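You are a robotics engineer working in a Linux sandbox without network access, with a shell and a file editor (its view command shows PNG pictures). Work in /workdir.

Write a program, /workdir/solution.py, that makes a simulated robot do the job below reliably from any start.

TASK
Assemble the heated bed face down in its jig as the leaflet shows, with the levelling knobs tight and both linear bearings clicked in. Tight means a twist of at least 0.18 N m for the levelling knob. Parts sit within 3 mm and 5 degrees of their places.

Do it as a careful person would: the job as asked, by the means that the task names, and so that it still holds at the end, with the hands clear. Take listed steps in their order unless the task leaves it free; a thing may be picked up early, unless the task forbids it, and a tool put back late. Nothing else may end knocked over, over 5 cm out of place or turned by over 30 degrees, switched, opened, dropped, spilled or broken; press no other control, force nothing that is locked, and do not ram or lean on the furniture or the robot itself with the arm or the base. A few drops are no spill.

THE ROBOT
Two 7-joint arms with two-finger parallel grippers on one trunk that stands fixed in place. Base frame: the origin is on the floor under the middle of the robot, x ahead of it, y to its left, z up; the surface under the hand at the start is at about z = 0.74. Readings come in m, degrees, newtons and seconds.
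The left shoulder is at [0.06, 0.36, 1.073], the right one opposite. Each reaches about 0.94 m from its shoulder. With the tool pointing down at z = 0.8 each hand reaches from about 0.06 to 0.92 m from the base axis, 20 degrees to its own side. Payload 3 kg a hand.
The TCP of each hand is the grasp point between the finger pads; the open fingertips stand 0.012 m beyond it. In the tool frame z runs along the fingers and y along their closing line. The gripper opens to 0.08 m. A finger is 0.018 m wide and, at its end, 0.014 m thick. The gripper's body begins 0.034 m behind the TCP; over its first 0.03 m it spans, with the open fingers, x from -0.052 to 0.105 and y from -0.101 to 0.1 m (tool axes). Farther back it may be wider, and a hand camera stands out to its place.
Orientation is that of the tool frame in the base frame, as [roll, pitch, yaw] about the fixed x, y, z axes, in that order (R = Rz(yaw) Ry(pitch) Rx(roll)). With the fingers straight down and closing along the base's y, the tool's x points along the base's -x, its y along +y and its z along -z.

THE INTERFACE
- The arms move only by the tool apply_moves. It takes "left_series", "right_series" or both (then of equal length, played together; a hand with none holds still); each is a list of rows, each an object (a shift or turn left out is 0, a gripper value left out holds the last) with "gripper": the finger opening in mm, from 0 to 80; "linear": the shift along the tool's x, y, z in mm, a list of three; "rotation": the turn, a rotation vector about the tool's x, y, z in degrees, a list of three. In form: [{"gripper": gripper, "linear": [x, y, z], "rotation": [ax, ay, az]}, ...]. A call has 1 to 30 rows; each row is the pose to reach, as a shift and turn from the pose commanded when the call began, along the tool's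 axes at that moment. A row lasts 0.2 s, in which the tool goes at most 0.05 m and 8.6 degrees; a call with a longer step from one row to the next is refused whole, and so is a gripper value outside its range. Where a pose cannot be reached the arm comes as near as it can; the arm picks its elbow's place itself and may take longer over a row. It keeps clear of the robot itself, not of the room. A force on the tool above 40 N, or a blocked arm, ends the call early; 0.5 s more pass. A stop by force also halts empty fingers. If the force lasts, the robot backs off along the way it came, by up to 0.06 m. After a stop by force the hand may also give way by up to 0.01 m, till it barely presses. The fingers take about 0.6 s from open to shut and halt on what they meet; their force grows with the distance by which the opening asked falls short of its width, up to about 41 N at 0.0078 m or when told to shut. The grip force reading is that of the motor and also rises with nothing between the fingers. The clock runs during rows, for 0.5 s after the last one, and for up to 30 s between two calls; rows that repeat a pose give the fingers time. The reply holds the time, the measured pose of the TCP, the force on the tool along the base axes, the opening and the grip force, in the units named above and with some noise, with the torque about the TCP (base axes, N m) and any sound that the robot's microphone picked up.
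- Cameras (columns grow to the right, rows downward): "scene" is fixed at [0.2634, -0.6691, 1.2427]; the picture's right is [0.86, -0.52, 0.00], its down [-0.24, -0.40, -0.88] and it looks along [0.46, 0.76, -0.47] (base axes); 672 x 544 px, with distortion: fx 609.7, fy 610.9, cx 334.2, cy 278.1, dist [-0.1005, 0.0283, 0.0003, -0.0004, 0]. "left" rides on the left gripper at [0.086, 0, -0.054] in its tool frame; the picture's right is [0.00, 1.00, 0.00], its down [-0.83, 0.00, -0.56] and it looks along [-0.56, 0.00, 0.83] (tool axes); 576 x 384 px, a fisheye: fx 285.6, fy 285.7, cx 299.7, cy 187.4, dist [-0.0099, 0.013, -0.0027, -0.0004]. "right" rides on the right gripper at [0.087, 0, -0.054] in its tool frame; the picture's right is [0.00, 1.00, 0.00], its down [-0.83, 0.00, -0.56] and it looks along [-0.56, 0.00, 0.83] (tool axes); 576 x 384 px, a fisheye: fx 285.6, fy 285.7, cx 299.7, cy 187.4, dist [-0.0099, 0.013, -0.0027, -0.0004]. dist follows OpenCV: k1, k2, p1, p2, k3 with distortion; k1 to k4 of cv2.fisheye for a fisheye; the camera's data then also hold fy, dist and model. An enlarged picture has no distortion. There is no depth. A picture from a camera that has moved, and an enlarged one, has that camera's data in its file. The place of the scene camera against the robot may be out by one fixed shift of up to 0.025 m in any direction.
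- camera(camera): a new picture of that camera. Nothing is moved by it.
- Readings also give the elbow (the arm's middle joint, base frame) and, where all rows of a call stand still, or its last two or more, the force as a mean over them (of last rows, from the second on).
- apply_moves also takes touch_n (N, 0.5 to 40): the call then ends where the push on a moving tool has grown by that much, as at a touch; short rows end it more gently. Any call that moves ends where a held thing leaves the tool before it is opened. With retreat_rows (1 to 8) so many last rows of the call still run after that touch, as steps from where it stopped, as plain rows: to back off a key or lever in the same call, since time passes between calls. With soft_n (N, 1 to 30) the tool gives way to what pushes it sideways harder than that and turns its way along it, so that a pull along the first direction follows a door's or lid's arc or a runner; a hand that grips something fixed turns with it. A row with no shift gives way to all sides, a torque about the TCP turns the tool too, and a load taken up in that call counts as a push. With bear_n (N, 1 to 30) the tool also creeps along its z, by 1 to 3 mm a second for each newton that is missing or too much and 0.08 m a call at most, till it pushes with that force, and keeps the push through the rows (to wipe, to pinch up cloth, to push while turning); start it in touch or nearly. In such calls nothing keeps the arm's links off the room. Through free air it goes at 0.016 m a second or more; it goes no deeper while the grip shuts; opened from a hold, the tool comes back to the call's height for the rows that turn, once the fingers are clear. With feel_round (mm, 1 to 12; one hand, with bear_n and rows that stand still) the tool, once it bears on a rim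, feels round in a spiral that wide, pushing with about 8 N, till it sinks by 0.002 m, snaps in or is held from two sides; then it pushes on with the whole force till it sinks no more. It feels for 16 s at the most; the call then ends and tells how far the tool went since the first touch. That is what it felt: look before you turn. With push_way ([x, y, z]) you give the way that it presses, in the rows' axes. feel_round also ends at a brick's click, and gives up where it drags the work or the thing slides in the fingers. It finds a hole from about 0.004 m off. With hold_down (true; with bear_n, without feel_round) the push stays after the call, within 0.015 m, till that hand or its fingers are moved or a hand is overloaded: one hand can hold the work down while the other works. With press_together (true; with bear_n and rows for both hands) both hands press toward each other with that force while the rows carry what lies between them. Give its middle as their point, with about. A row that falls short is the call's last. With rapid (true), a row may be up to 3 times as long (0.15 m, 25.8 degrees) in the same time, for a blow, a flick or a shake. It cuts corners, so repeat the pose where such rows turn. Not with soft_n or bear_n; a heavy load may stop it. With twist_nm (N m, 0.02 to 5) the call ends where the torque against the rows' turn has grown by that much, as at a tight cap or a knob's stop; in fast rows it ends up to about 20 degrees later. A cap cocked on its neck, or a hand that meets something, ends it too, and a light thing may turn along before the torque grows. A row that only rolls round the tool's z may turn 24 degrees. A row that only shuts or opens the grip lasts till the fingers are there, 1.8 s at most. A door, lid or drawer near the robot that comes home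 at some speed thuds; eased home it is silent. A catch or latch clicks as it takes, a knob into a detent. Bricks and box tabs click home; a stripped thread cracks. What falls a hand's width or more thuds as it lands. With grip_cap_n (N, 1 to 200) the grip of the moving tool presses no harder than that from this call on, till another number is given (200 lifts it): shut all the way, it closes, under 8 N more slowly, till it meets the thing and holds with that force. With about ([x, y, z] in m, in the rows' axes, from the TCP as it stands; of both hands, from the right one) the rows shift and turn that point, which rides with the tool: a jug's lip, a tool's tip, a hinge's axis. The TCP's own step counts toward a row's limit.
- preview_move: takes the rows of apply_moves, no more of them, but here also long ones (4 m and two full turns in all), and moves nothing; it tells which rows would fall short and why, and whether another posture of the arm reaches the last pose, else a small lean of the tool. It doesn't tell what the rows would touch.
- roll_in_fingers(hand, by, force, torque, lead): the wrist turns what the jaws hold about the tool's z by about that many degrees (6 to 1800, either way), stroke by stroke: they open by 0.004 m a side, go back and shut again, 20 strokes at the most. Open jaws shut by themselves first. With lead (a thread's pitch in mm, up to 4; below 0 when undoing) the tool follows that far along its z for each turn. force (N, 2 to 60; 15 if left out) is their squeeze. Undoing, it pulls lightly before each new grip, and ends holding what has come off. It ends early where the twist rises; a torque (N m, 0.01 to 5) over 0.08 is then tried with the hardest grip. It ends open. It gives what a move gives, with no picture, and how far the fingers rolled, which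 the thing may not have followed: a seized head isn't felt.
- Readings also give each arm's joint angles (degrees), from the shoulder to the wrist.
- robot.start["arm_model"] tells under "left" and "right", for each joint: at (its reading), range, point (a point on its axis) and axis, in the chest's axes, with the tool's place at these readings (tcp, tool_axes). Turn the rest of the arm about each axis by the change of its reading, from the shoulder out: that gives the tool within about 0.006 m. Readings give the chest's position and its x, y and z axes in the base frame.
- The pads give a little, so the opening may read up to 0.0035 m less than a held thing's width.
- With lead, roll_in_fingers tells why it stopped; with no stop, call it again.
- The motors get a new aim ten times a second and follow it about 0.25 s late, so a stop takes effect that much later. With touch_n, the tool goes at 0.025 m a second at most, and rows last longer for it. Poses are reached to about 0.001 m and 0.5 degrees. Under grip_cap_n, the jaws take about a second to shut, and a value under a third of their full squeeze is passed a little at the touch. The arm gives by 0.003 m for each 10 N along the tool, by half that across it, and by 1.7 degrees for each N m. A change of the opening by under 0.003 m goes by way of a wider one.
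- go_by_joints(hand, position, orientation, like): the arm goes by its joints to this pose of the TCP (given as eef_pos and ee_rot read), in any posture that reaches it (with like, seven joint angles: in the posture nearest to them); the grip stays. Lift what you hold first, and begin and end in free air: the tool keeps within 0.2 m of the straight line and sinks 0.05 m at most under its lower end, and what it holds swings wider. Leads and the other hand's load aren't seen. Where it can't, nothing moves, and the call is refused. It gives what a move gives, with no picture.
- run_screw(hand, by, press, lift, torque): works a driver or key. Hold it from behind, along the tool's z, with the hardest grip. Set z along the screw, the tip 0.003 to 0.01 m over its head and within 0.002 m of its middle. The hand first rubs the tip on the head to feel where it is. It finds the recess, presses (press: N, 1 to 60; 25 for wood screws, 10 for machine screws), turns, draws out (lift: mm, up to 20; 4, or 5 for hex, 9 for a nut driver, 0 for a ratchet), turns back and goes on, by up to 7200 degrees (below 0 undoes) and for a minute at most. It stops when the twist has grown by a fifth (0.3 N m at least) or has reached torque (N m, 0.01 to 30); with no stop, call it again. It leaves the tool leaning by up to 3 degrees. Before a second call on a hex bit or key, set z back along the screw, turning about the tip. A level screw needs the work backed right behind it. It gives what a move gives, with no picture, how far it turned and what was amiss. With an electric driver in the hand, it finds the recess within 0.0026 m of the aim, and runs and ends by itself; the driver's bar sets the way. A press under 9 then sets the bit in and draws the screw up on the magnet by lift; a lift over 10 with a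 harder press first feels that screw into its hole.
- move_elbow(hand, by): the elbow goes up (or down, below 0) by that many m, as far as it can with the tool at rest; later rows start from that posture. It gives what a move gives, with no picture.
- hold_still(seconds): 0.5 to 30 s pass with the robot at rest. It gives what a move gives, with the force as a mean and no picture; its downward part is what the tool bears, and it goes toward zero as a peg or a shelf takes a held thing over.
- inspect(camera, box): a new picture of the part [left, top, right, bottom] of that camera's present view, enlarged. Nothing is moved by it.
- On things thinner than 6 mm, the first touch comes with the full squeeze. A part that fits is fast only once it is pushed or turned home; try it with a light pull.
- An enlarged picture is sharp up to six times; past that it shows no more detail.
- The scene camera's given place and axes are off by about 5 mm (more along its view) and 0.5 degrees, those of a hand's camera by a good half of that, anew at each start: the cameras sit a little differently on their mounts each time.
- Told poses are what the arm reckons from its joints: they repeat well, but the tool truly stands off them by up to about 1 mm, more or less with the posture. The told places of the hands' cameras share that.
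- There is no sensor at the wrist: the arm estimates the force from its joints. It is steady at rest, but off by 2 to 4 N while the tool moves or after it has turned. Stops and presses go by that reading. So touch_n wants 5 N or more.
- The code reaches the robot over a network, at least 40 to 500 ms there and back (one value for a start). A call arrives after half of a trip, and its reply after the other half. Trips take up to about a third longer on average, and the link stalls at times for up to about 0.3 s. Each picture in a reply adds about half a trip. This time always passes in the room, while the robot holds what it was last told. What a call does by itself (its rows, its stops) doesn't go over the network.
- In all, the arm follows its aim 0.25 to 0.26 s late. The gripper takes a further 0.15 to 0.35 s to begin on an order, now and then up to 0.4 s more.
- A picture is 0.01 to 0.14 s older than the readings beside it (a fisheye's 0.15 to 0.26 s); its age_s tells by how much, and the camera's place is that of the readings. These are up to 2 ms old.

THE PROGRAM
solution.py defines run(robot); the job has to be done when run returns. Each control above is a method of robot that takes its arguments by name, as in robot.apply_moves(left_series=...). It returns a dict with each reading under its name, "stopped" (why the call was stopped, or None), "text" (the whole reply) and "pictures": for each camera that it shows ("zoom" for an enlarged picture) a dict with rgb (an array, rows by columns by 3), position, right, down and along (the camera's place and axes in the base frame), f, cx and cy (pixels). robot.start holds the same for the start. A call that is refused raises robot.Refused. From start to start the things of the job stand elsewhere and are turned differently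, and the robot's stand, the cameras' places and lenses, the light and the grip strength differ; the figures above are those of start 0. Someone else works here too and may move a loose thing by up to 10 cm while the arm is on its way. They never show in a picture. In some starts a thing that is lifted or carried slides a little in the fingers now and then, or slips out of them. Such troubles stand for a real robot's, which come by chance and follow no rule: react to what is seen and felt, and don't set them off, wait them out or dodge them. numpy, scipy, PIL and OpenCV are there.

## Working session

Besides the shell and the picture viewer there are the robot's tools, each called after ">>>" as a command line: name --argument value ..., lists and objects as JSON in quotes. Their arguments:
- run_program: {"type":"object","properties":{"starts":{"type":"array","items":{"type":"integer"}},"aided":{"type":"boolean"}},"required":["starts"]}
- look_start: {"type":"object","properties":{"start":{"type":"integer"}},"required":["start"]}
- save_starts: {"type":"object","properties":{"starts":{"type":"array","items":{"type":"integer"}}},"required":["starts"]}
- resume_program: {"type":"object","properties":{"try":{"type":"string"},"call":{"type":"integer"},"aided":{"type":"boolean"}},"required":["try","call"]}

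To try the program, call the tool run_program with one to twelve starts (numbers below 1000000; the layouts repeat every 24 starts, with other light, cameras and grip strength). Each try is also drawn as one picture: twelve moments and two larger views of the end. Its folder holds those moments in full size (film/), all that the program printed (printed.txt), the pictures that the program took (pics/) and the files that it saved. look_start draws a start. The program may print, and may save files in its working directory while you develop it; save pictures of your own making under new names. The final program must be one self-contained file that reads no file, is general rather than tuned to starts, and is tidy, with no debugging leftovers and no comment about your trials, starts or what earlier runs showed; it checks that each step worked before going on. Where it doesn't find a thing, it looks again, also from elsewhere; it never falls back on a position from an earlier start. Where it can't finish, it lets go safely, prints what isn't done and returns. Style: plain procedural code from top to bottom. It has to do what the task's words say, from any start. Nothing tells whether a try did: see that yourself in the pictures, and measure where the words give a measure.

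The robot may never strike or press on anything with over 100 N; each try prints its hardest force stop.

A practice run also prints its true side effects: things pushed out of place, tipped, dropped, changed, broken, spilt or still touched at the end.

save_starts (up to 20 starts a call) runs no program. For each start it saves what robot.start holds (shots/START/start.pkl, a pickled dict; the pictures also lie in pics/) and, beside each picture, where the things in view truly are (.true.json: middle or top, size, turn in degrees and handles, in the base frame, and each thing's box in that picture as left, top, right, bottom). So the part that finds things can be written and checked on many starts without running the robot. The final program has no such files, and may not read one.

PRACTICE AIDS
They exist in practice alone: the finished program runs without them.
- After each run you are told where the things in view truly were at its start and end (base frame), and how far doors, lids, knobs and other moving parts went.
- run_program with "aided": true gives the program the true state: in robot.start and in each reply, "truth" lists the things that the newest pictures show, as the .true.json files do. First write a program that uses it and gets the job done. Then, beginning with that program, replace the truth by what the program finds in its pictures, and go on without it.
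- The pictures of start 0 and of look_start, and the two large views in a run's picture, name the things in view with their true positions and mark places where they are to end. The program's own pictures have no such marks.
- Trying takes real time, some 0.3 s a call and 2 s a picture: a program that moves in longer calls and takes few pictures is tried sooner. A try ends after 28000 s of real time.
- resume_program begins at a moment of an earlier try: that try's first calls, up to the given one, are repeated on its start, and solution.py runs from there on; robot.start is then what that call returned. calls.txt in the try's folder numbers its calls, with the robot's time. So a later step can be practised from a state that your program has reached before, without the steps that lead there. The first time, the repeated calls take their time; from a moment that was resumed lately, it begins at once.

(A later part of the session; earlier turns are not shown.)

```bash
cd /workdir && sed -n 861,1300p solution.py
```

```text
        travel(hand, job.bed @ frame((0, 0, 170), yaw * SIDE[hand]) @ DOWN)
        views.append(look_at(hand, apply(job.bed, (0, 0, 24)), 125))
    return views


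def novelty(old, new):
    """About 1 where a view shows a thing that an earlier view from about the same place does not."""
    ratio = np.median((new.light / old.light)[silhouette(new, BED, job.bed) > 0])
    low, high = (ratio * spread(old.light, np.ones((9, 9), np.uint8)) for spread in (cv2.erode, cv2.dilate))
    change = np.log(np.maximum(low / new.light, new.light / high))
    return np.clip(change / 0.15 - 0.3, 0, 1) * np.maximum(clutter(new), 0.3)


def spot_stray(before, after):
    """The pose of a bearing that has come to lie on or against the assembly between two sets of views, or None."""
    images, rated = [novelty(old, new) for old, new in zip(before, after)], []
    floor, near = floor_at(GRID), abs(apply(inv(job.bed), GRID))[..., :2].max(2) < 122
    for level in TABLE + np.array([7.5, 10.5, 20, 31.5, 36, 40, 44]):
        points = GRID * (1, 1, 0) + level * UP
        charts = [sample(image, project(view, points), 0) for image, view in zip(images, after)]
        for yaw in range(0, 180, 10):
            mask = footprint(BEARING.solid, frame(yaw=yaw), 24)
            score = np.prod([stand_out(chart, mask, 4, 0.7).clip(0) for chart in charts], axis=0)
            score *= near & (abs(level - floor - 14) < 7)
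            rated.append((score.max(), frame(points.reshape(-1, 3)[score.argmax()], yaw)))
    score, pose = max(rated, key=itemgetter(0))
    return pose if score > 0.04 else None


# ---------------------------------------------------------------- taking a part

LEANS = (0, 15, 32, -20, -35, -48)      # at the extremes the camera or the gripper's body is as low as the fingertips
SIDESTEPS = ((0, 0), (-12, 0), (12, 0), (0, -14), (0, 14), (0, -27), (0, 27))   # (roll, shift along the closing line)
DRAG = 60
# Where a fingertip finds a hold on a part that lies flat, and the yaw along which it can then push.
HOOKS = {KNOB.name: [((-1, 0, 11), 0)],
         BEARING.name: [((-15, -11, 5), 90), ((15, -11, 5), 90), ((-26, 0, 5), 0)],
         GUIDE.name: [((-30, 5, 11), 0), ((-30, 5, 11), 180), ((-30, -13, 5), 90), ((-30, 24, 5), -90)]}


def relief():
    """A chart of how high things stand over the table, or may stand where they are not known."""
    off_bed = abs(apply(inv(job.bed), GRID))[..., :2]
    jig = (off_bed.max(2) < 110) & (off_bed.min(2) > 58)
    image = clutter(job.chart) * np.select([jig, off_bed[..., 1] < WORKPLACE[1]], [7, 42], 75)
    image = np.where(floor_at(GRID) > TABLE, floor_at(GRID) - TABLE, image)
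    known = [apply(job.bed, [(x, y, SCREW_TOP)]) for x, y in SCREWS]
    known += [apply(pose, (CLIPS if part is CARRIAGE else part.solid).edges[:, 0]) for part, pose in job.fitted]
    points, tops = np.concatenate(known), np.zeros_like(image)
    np.maximum.at(tops, tuple(np.int32(cells(points) + 0.5).T[::-1]), points[:, 2] - TABLE + 6)
    return cv2.GaussianBlur(np.float32(np.maximum(image, maximum_filter(tops, 5))), (0, 0), 1.0)


def crowding(heights, pose, opening):
    """About how many of the hand's lowest points, and of those between its fingertips, would be inside something."""
    between = lattice([-9, -3, 3, 9], np.arange(6 - opening / 2, opening / 2 - 4, 4), [12])
    points = apply(pose, np.r_[hand_points(opening), between])
    return np.clip((TABLE + sample(heights, cells(points), 75) - points[:, 2]) / 8, 0, 1).sum()


def righting(held):
    """The lean of the tool that brings a held part nearest to upright, and the tilt that is then left."""
    lean = np.clip(heading((-held[2, 2], -held[0, 2])), min(LEANS), max(LEANS))
    return lean, tilt(gripping((0, 0, 0), 0, lean) @ held)


def resemblance(grip, other):
    """2 for grips that are about the same, 1 for those that close along the same line, and else 0."""
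    off = inv(other) @ grip
    in_line = abs(off[1, 1]) > 0.93 and norm(off[:3, 3]) < 40
    return in_line * (2 if norm(off[:3, 3]) + norm(turn_of(off)) / 2 < 10 else 1)


def plan_grip(hand, fitter, part, pose, failed, slack=10):
    """The best grip of a hand on a part as it lies, given the tool poses that have failed, or None.

    It is ready if the part can be fitted with it; otherwise it serves to bring the part nearer or to right it.
    The open fingers are wider than the part by slack.
    """
    heights, floor, options = relief(), lowest(part.solid, pose), []
    for twin, (point, line, width), lean, (roll, shift) in product(part.twins, part.grips, LEANS, SIDESTEPS):
        lying, opening = pose @ twin, width + slack + 2 * abs(shift)
        across, contact = lying[:3, :3] @ line, apply(lying, point)
        if opening > 80 or abs(across[2]) >= 0.5:
            continue
        ready = (hand, (point, line, width), lean, roll, shift) == (fitter, part.grips[0], 0, 0, 0) and tilt(lying) < 8
        centred = lying @ part.hold if ready else gripping(contact, heading(across) - 90, lean, roll)
        points = hand_points(opening)
        lift = max(0, max(floor + 1, contact[2] - 6.5) - apply(centred, points)[:, 2].min())
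        grip, held = raised(centred, lift) @ frame((0, shift, 0)), inv(raised(centred, lift)) @ lying
        if lift < 8.5 and reachable(hand, grip) and leeway(grip, points) > 3:
            x, y, z = apply(held, part.solid.edges[:, 0]).T
            under_fingers = np.any((abs(x) < 9) & (z < 11) & (abs(abs(y) - width / 2 - 11) < 7))
            off_centre = abs(np.cross(line, part.middle - point)[2])
            skew = np.degrees(abs(held[2, :3] @ line))
            cost = (crowding(heights, grip, opening) + 10 * under_fingers + 3 * (not ready)
                    + righting(held)[1] / 6 + abs(lean) / 25 + skew * width / 50 + 1.6 * abs(shift) ** 0.5
                    + lift / 2 + off_centre / 4 + strain(hand, grip) ** 2 / 2 + max(0, stretch(hand, grip) - 705) / 10
                    + max(0, 15 - leeway(grip, points)) / 8 + 4 * sum(resemblance(grip, other) for other in failed))
            options.append((cost, SimpleNamespace(hand=hand, pose=grip, lying=lying, held=held, width=width,
                                                  opening=opening, ready=ready)))
    return min(options, key=itemgetter(0))[1] if options else None


def way_out(part, pose):
    """The shortest level shift after which the fitted carriage does not overhang a part."""
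    points = apply(pose, part.solid.edges[::5, 0])[:, None] + lattice([-2, 2], [-2, 2], [6])
    return min(lattice(range(-40, 41, 5), range(-40, 41, 5), [0]),
               key=lambda shift: (np.any(floor_at(points + shift) > points[..., 2]), norm(shift)))


def seize(hand, part, grip, pose):
    """Come down on a part that lies in a pose, grip it as planned and lift it. Tells whether it is held."""
    goal = pose @ inv(grip.lying) @ grip.pose
    out = frame(way_out(part, pose) + UP) @ goal
    play(hand, [grip.opening])
    if fly(hand, raised(goal, 22)):
        creep(hand, goal)
    if norm((tool(hand) - goal)[:3, 3]) < 4.5:
        play(hand, [0], grip_cap_n=200)
        if abs(gap(hand) - grip.width) < 3.5 and fly(hand, out, cruising(raised(out, 20)), step=20) and holding(hand):
            return True
    let_go(hand, grip.opening)
    return False


def pick(hand, part, grip):
    """Look at a part once more from above a planned grip, since it may have been moved, and seize it."""
    if not travel(hand, raised(grip.pose, max(58, 1.35 * part.radius))):
        return False
    pose, share = measure_loose(look_at(hand, apply(grip.lying, part.middle), part.radius + 14), part, grip.lying)
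    return share >= 0.6 and seize(hand, part, grip, pose)


def plan_hook(hand, part, pose):
    """The two tool poses between which a corner of the shut fingers hooks a part and draws it along, or None."""
    heights, points, stances, options = relief(), hand_points(0), [], []
    for twist, lean, roll in product(range(-140, 41, 5), range(-48, 41, 8), range(-28, 29, 4)):
        stance = gripping((0, 0, 0), heading(pose[:3, 3] - SHOULDER[hand]) + SIDE[hand] * twist, lean, roll)
        tips, body = apply(stance, points[points[:, 2] > 0]), apply(stance, points[points[:, 2] < 0])
        corner = tips[tips[:, 2].argmin()]
        if min(abs(lean), abs(roll)) > 10:
            stances.append((frame(-corner) @ stance, body[:, 2].min() - corner[2]))
    for twin, (point, yaw) in product(part.twins, HOOKS.get(part.name, [])):
        spots = apply(pose @ twin @ frame(point, yaw), [(0, 0, 0), (DRAG, 0, 0)])
        farther = np.diff(norm(spots - SHOULDER[hand], axis=1))[0]
        for stance, clearance in stances if farther < 12 and tilt(pose) < 15 else []:
            ends = [frame(spot) @ stance for spot in spots]
            if all(reachable(hand, end) for end in ends):
                margin = min(15, 719 - stretch(hand, ends[0]), spots[0, 2] + clearance - TABLE,
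                             *[leeway(end, points) for end in ends])
                if margin > 1:
                    options.append((sum(crowding(heights, end, 0) for end in ends) + farther / 5 - margin,
                                    [raised(end, -2) for end in ends]))
    return min(options, key=itemgetter(0))[1] if options else None


def plan_pinch(hand, part, pose):
    """The two tool poses between which the fingers, at the arm's full reach, draw a part by its near side, or None."""
    lane = frame((*SHOULDER[hand][:2], TABLE), heading(apply(pose, part.middle) - SHOULDER[hand]))
    out = apply(inv(lane) @ pose, part.solid.edges[:, 0])[:, 0]
    for x in np.arange(out.mean(), out.min() + 3, -2):
        ends = [lane @ gripping((x - back, 0, 10.5), 180, min(LEANS)) for back in (0, DRAG)]
        if all(reachable(hand, end) and leeway(end, hand_points(80)) > 1 for end in ends):
            return ends
    return None


def drag(hand, part, pose):
    """Draw a part that no grip reaches a little way over the table: nearer, or clear of a leaflet."""
    pinch = plan_pinch(hand, part, pose)
    start, end = pinch or plan_hook(hand, part, pose) or (None, None)
    if start is None:
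        return
    play(hand, [70 if pinch else 0])
    if travel(hand, raised(start, 22)) and creep(hand, start, 14):
        play(hand, [0] if pinch else [frame((x, y, 0)) @ start for x, y in circle(3, count=10) if part is KNOB])
        play(hand, path(hand, start, end, 3.5) + [end], touch_n=14)
    let_go(hand)


def plan_set_down(hand, fitter, part, held):
    """A tool pose that sets a held part down on a free spot, as upright as can be and handy for the fitter."""
    heights, lean, options = relief(), righting(held)[0], []
    room = cv2.distanceTransform(np.uint8((heights < 12) & (floor_at(GRID) == TABLE)), cv2.DIST_L2, 5) * CELL
    spots = lattice(range(400, 640, 20), range(-400, 401, 20), [TABLE + 10])
    spots = spots[[all(handy(h, spot, 700) for h in (hand, fitter)) for spot in spots]]
    cramp = np.maximum(0, part.radius + 60 - sample(room, cells(spots))) / 6
    cramp += norm(spots - tool(hand)[:3, 3], axis=1) / 300
    for k, yaw in product(np.argsort(cramp)[:15], range(0, 360, 15)):
        pose = gripping(spots[k], yaw, lean)
        pose = raised(pose, TABLE - min(lowest(part.solid, pose @ held), apply(pose, hand_points(0))[:, 2].min() - 1))
        if reachable(hand, pose):
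            awkward = min(strain(fitter, pose @ held @ twin @ part.hold) for twin in part.twins[:12])
            options.append((cramp[k] + crowding(heights, pose, gap(hand) + 10) + strain(hand, pose) / 2
                            + 2 * awkward ** 2, pose))
    if not options:
        raise Unfinished(f'there is no free spot for the {part.name}')
    return min(options, key=itemgetter(0))[1]


def set_down(hand, fitter, part, held):
    """Set a held part down on a free spot, which is looked at from above first."""
    seen = measure_held(hand, part, held)
    held = held if seen is None else seen
    load = apply(held, part.solid.edges[::20, 0])
    for _ in range(3):
        goal = plan_set_down(hand, fitter, part, held)
        if not travel(hand, cruising(goal), load):
            break
        paint_chart(look(hand), (part, tool(hand) @ held))
        if sample(relief(), cells(apply(goal, load)), 75).max() < 20:
            if fly(hand, raised(goal, 24), step=20):
                creep(hand, raised(goal, -1))
            let_go(hand)
            return
    put_down(hand)


def put_down(hand):
    """Lower what a hand may hold till it rests, and let go."""
    if holding(hand):
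        creep(hand, raised(job.aim[hand], TABLE - tool(hand)[2, 3]), 7, 2)
    let_go(hand)


def handy(hand, spot, distance):
    return norm((spot - SHOULDER[hand])[:2]) < distance and spot[1] * SIDE[hand] > -190


def best_spot(part, fitter, misses):
    """The chart's most promising place for a part, given the places where taking one has failed, or None."""
    rated = [(min(score, 0.4) - 0.18 * sum(norm(spot - miss) < 20 for miss in misses), spot)
             for score, spot in spot_parts(part)]
    rated = [(score + 0.15 * (floor_at(spot) > TABLE) - norm(spot - SHOULDER[fitter]) / 5000, spot)
             for score, spot in rated if score > 0.1]
    return max(rated, key=itemgetter(0))[1] if rated else None


def take(fitter, part):
    """Get a part of a kind into the fitter's hand, in the grip for fitting it. Gives its pose in the tool frame."""
    misses, failed, height = [], [], 85 + 0.9 * part.radius
    for _ in range(30):
        spot = best_spot(part, fitter, misses)
        if spot is None or len(misses) > 5:
            survey()
            misses = []
            continue
        nearer = min(SIDE, key=lambda h: norm(spot - SHOULDER[h]))
        hand = fitter if handy(fitter, spot, 780) else nearer
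        view = glance(hand, spot, height)
        pose = locate(hand, part, spot)
        misses.append(spot)
        if pose is None:
            continue
        wipe_chart(view, part, pose)
        grip = plan_grip(hand, fitter, part, pose, failed) or plan_grip(OTHER[hand], fitter, part, pose, failed)
        if grip is None:
            if floor_at(spot) == TABLE:
                drag(nearer, part, pose)
            survey()
            continue
        if not pick(grip.hand, part, grip):
            failed.append(grip.pose)
        elif grip.ready:
            return grip.held
        else:
            set_down(grip.hand, fitter, part, grip.held)
            misses, failed = misses[:-1], []
        glance(grip.hand, tool(grip.hand)[:3, 3], height)
    raise Unfinished(f'no {part.name} could be found and taken')


def retrieve_bearing(hand, before):
    """Move a bearing that has fallen on or against the assembly to a free spot, given views from before its fall."""
    failed = []
    for slack in (24, 10, 36, 16, 30, 10):
        pose = spot_stray(before, overlook(hand))
        grip = None if pose is None else plan_grip(hand, None, BEARING, pose, failed, slack)
        if grip is None:
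            return
        if travel(hand, raised(grip.pose, 58)) and seize(hand, BEARING, grip, grip.lying):
            set_down(hand, hand, BEARING, grip.held)
            return
        failed.append(grip.pose)


# ---------------------------------------------------------------- fitting a part

def plan_seat(part, place):
    """The hand that fits a part at a place on the bed, and that place turned as suits the hand."""
    options = []
    for hand, twin in product(SIDE, part.twins):
        pose = job.bed @ place @ twin @ part.hold
        room = leeway(pose, hand_points(50))
        if tilt(twin) < 1 and reachable(hand, pose) and room > 0:
            cost = (3 * (hand == 'right') + strain(hand, pose) + max(0, 25 - room) / 8
                    + max(0, stretch(hand, pose) - 711))
            options.append((cost, hand, place @ twin))
    if not options:
        raise Unfinished(f'no hand reaches the place of the {part.name}')
    return min(options, key=itemgetter(0))[1:]


def height_over(hand, pose):
    return tool(hand)[2, 3] - pose[2, 3]


def stir(hand, end, radius):
    """Circle over a tool pose with a light push, so that a part which rests on a rim finds its way in."""
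    pressed = raised(end, height_over(hand, end) - 4)
    play(hand, [pressed] + [frame((x, y, 0)) @ pressed for x, y in circle(radius, count=10)] + [pressed])


def sink(hand, end, stages):
    """Lower a held part to a tool pose by stages, each a little past a height at which it may catch."""
    for height in stages:
        for radius in (1.5, 2.2, 3.0, None):
            creep(hand, raised(end, height))
            if height_over(hand, end) < max(height, 1.3) + 1.5:
                break
            if radius is None or not holding(hand):
                return False
            stir(hand, end, radius)
        end = frame((*(tool(hand) - end)[:2, 3], 0)) @ end
    return holding(hand)


def click_in(hand, end):
    """Press a held bearing into its clips till it is heard to snap in."""
    for depth, radius in ((2.5, 0), (5, 1.2), (5, 2.0), (9, 0)):
        creep(hand, raised(end, -depth), 8 + depth)
        if radius and holding(hand) and not clicked():
            stir(hand, end, radius)
        if clicked() or not holding(hand):
            break
    return clicked()


def clicked():
    """Whether a bearing was heard to snap in, and not to pop out again."""
    return max(job.heard.rfind('snap'), job.heard.rfind('click')) > job.heard.rfind('pop')


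def entry_height(part, seat):
    """The height over its seat at which a part meets the screw or the clips."""
    return 10 if part is BEARING else job.bed[2, 3] + SCREW_TOP - seat[2, 3]


def insert(hand, part, held, seat):
    """Carry a held part over its seat, measure it in the fingers and lower it. Tells whether it went in."""
    entry = entry_height(part, seat)
    for _ in range(3):
        if not travel(hand, cruising(raised(seat @ inv(held), entry + 12)), apply(held, part.solid.edges[::20, 0])):
            return False
        held = measure_held(hand, part, held) if holding(hand) else None
        if held is None or not within(part, held @ part.hold, 7, 10):
            return False
        end = seat @ inv(held)
        if not fly(hand, raised(end, entry + 4), step=10):
            return False
        if part is BEARING:
            went_in = click_in(hand, end)
        elif part is KNOB:
            went_in = sink(hand, raised(end, THREAD), [3.5, -2.5])
        elif part is SHORT_SPACER:  # the fingers stay above the cable channel; it slides down the rest by itself
            went_in = sink(hand, end, [entry - 5, 10])
        else:
            went_in = sink(hand, end, [entry - 5.5, -2.5])
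        if went_in or not holding(hand):
            return went_in
    return False


def tighten(hand, seat, height):
    """Run the knob between the fingers down its screw from a height. Tells whether it stood the twist that is tight.

    The squeeze is limited, so the fingers slip before the thread suffers. The torque reading has an offset that
    changes with the arm's posture, so the twist is taken as what goes when the fingers open, over several strokes.
    """
    def free(angle):
        pose = seat @ KNOB.hold @ frame(yaw=angle)
        return strain(hand, pose) < 1.2 and leeway(pose, hand_points(50)) > 3

    def rolled(start, end, rate, height, drop=0.0):
        shares = np.linspace(0, 1, int(abs(end - start) / rate - 0.01) + 2)[1:]
        return [raised(axis, height - s * drop) @ frame(yaw=start + s * (end - start)) for s in shares]

    def tight():
        return sum(twist >= TIGHT for twist in twists[-6:]) >= 4

    first = -30 * len(list(takewhile(free, range(-30, -151, -30))))
    last = max(first + 30, 30 * len(list(takewhile(free, range(30, min(first + 181, 151), 30)))))
    axis, twists = seat @ KNOB.hold, []
    axis[:2, 3] = tool(hand)[:2, 3]
    play(hand, [tool(hand), 56, *path(hand, tool(hand), raised(axis, height), 5)])
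    while len(twists) < 24 and not tight():
        back = rolled(heading((inv(axis) @ job.aim[hand])[:3, 0]), first, 15, height)
        if not (play(hand, [*back, back[-1], 0], grip_cap_n=30) and holding(hand)):
            return False
        stroke = min(last - first, max(height / PITCH * 360 + 1, 35 + 10 * (len(twists) % 3)))
        drop = min(stroke / 360 * PITCH, height)
        turned = play(hand, rolled(first, first + stroke, 15 if height else 10, height - 1, drop))
        height, shut = height - drop, job.readings[hand + '_ft_torque'][2]
        play(hand, [56])
        if height <= 0:
            twists.append(shut - job.readings[hand + '_ft_torque'][2])
        elif not turned:
            return False
    if 'crack' in job.heard:
        raise Unfinished('a thread was heard to strip')
    return tight()


def bring(hand, part, seat):
    """Fetch a part, put it in its seat and let go. Tells whether it was felt or heard to go home."""
    held = take(hand, part)
    home = insert(hand, part, held, seat)
    if home and part is KNOB:
        home = tighten(hand, seat, THREAD)
    elif not home and holding(hand):
        fly(hand, cruising(raised(tool(hand), 10)), step=10)
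        set_down(hand, hand, part, held)
        return False
    let_go(hand)
    return home


def mend(hand, part, pose, seat):
    """Take hold of a part that is on its place but not home, and finish it. Tells whether it went home."""
    height = pose[2, 3] - seat[2, 3]
    grip = (raised(seat, height) if len(part.twins) > 2 else pose) @ part.hold
    play(hand, [part.width + 8])
    home = fly(hand, raised(grip, 22)) and creep(hand, grip) and play(hand, [0]) and holding(hand)
    if home and part is KNOB:
        home = tighten(hand, seat, np.clip(height, 0, THREAD))
    elif home and part is BEARING:
        home = click_in(hand, seat @ part.hold)
    elif home:
        home = insert(hand, part, inv(part.hold), seat)
```

```bash
cd /workdir && sed -n 1301,1370p solution.py; md5sum solution.py
```

```text
    let_go(hand)
    return home


def fit_part(part, place):
    """Fit one part at a place on the bed and check it."""
    hand, place = plan_seat(part, place)
    before = overlook(hand) if part is BEARING else None
    pose, job.heard = None, ''
    for _ in range(7):
        measure_bed(hand)
        seat = job.bed @ place
        home = bring(hand, part, seat) if pose is None else mend(hand, part, pose, seat)
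        pose = measure_fitted(hand, part, seat)
        fast = clicked() if part is BEARING else home or part is not KNOB
        if pose is not None and fast and within(part, inv(seat) @ pose, 2.8, 4.5):
            job.fitted.append((part, seat))
            return
        if pose is None:
            if part is BEARING:
                retrieve_bearing(hand, before)
            survey()
    raise Unfinished(f'the {part.name} would not go in')


# ---------------------------------------------------------------- the job

def find_bed():
    for _ in range(3):
        survey()
        pose = spot_bed()
        if pose is not None:
            job.bed = pose
            job.backdrop = spot_backdrop()
            return
    raise Unfinished('the jig is not found')


def run(robot):
    job.robot, job.readings, job.heard = robot, dict(robot.start), ''
    job.aim = {hand: tool(hand) for hand in SIDE}
    job.lens = {hand: robot.start['pictures'][hand] for hand in SIDE}
    job.wood = {hand: np.float32(np.median(job.lens[hand]['rgb'][20:200, 100:480], axis=(0, 1))) for hand in SIDE}
    job.mount = {hand: MOUNT for hand in SIDE}
    job.bed, job.backdrop, job.fitted, job.surveys = frame(), GRID[-1, :, 0], [], 0

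    steps = [(GUIDE, frame((*SCREWS[0], 3), -90)), (SHORT_SPACER, frame((*SCREWS[0], 6)))]
    steps += [(SPACER, frame((x, y, 3))) for x, y in SCREWS[1:]]
    steps += [(CARRIAGE, frame((0, 0, 21), -90))]
    steps += [(KNOB, frame((x, y, 24))) for x, y in SCREWS]
    steps += [(BEARING, frame((x, 0, 34.5), -90)) for x in (37, -37)]
    try:
        find_bed()
        hand = plan_seat(*steps[0])[0]
        align_camera(hand)
        for part, place in steps:
            fit_part(part, place)
        measure_bed(hand)
        print('The heated bed is assembled.')
    except (Unfinished, robot.Refused) as reason:
        print(f'Stopped: {reason}. Not done:', ', '.join(part.name for part, _ in steps[len(job.fitted):]))
        for hand in SIDE:
            job.aim[hand] = tool(hand)
            put_down(hand)
    for hand in SIDE:
        park(hand)
a70cbd95079ad74eb191a4cd7586cea3  solution.py
```

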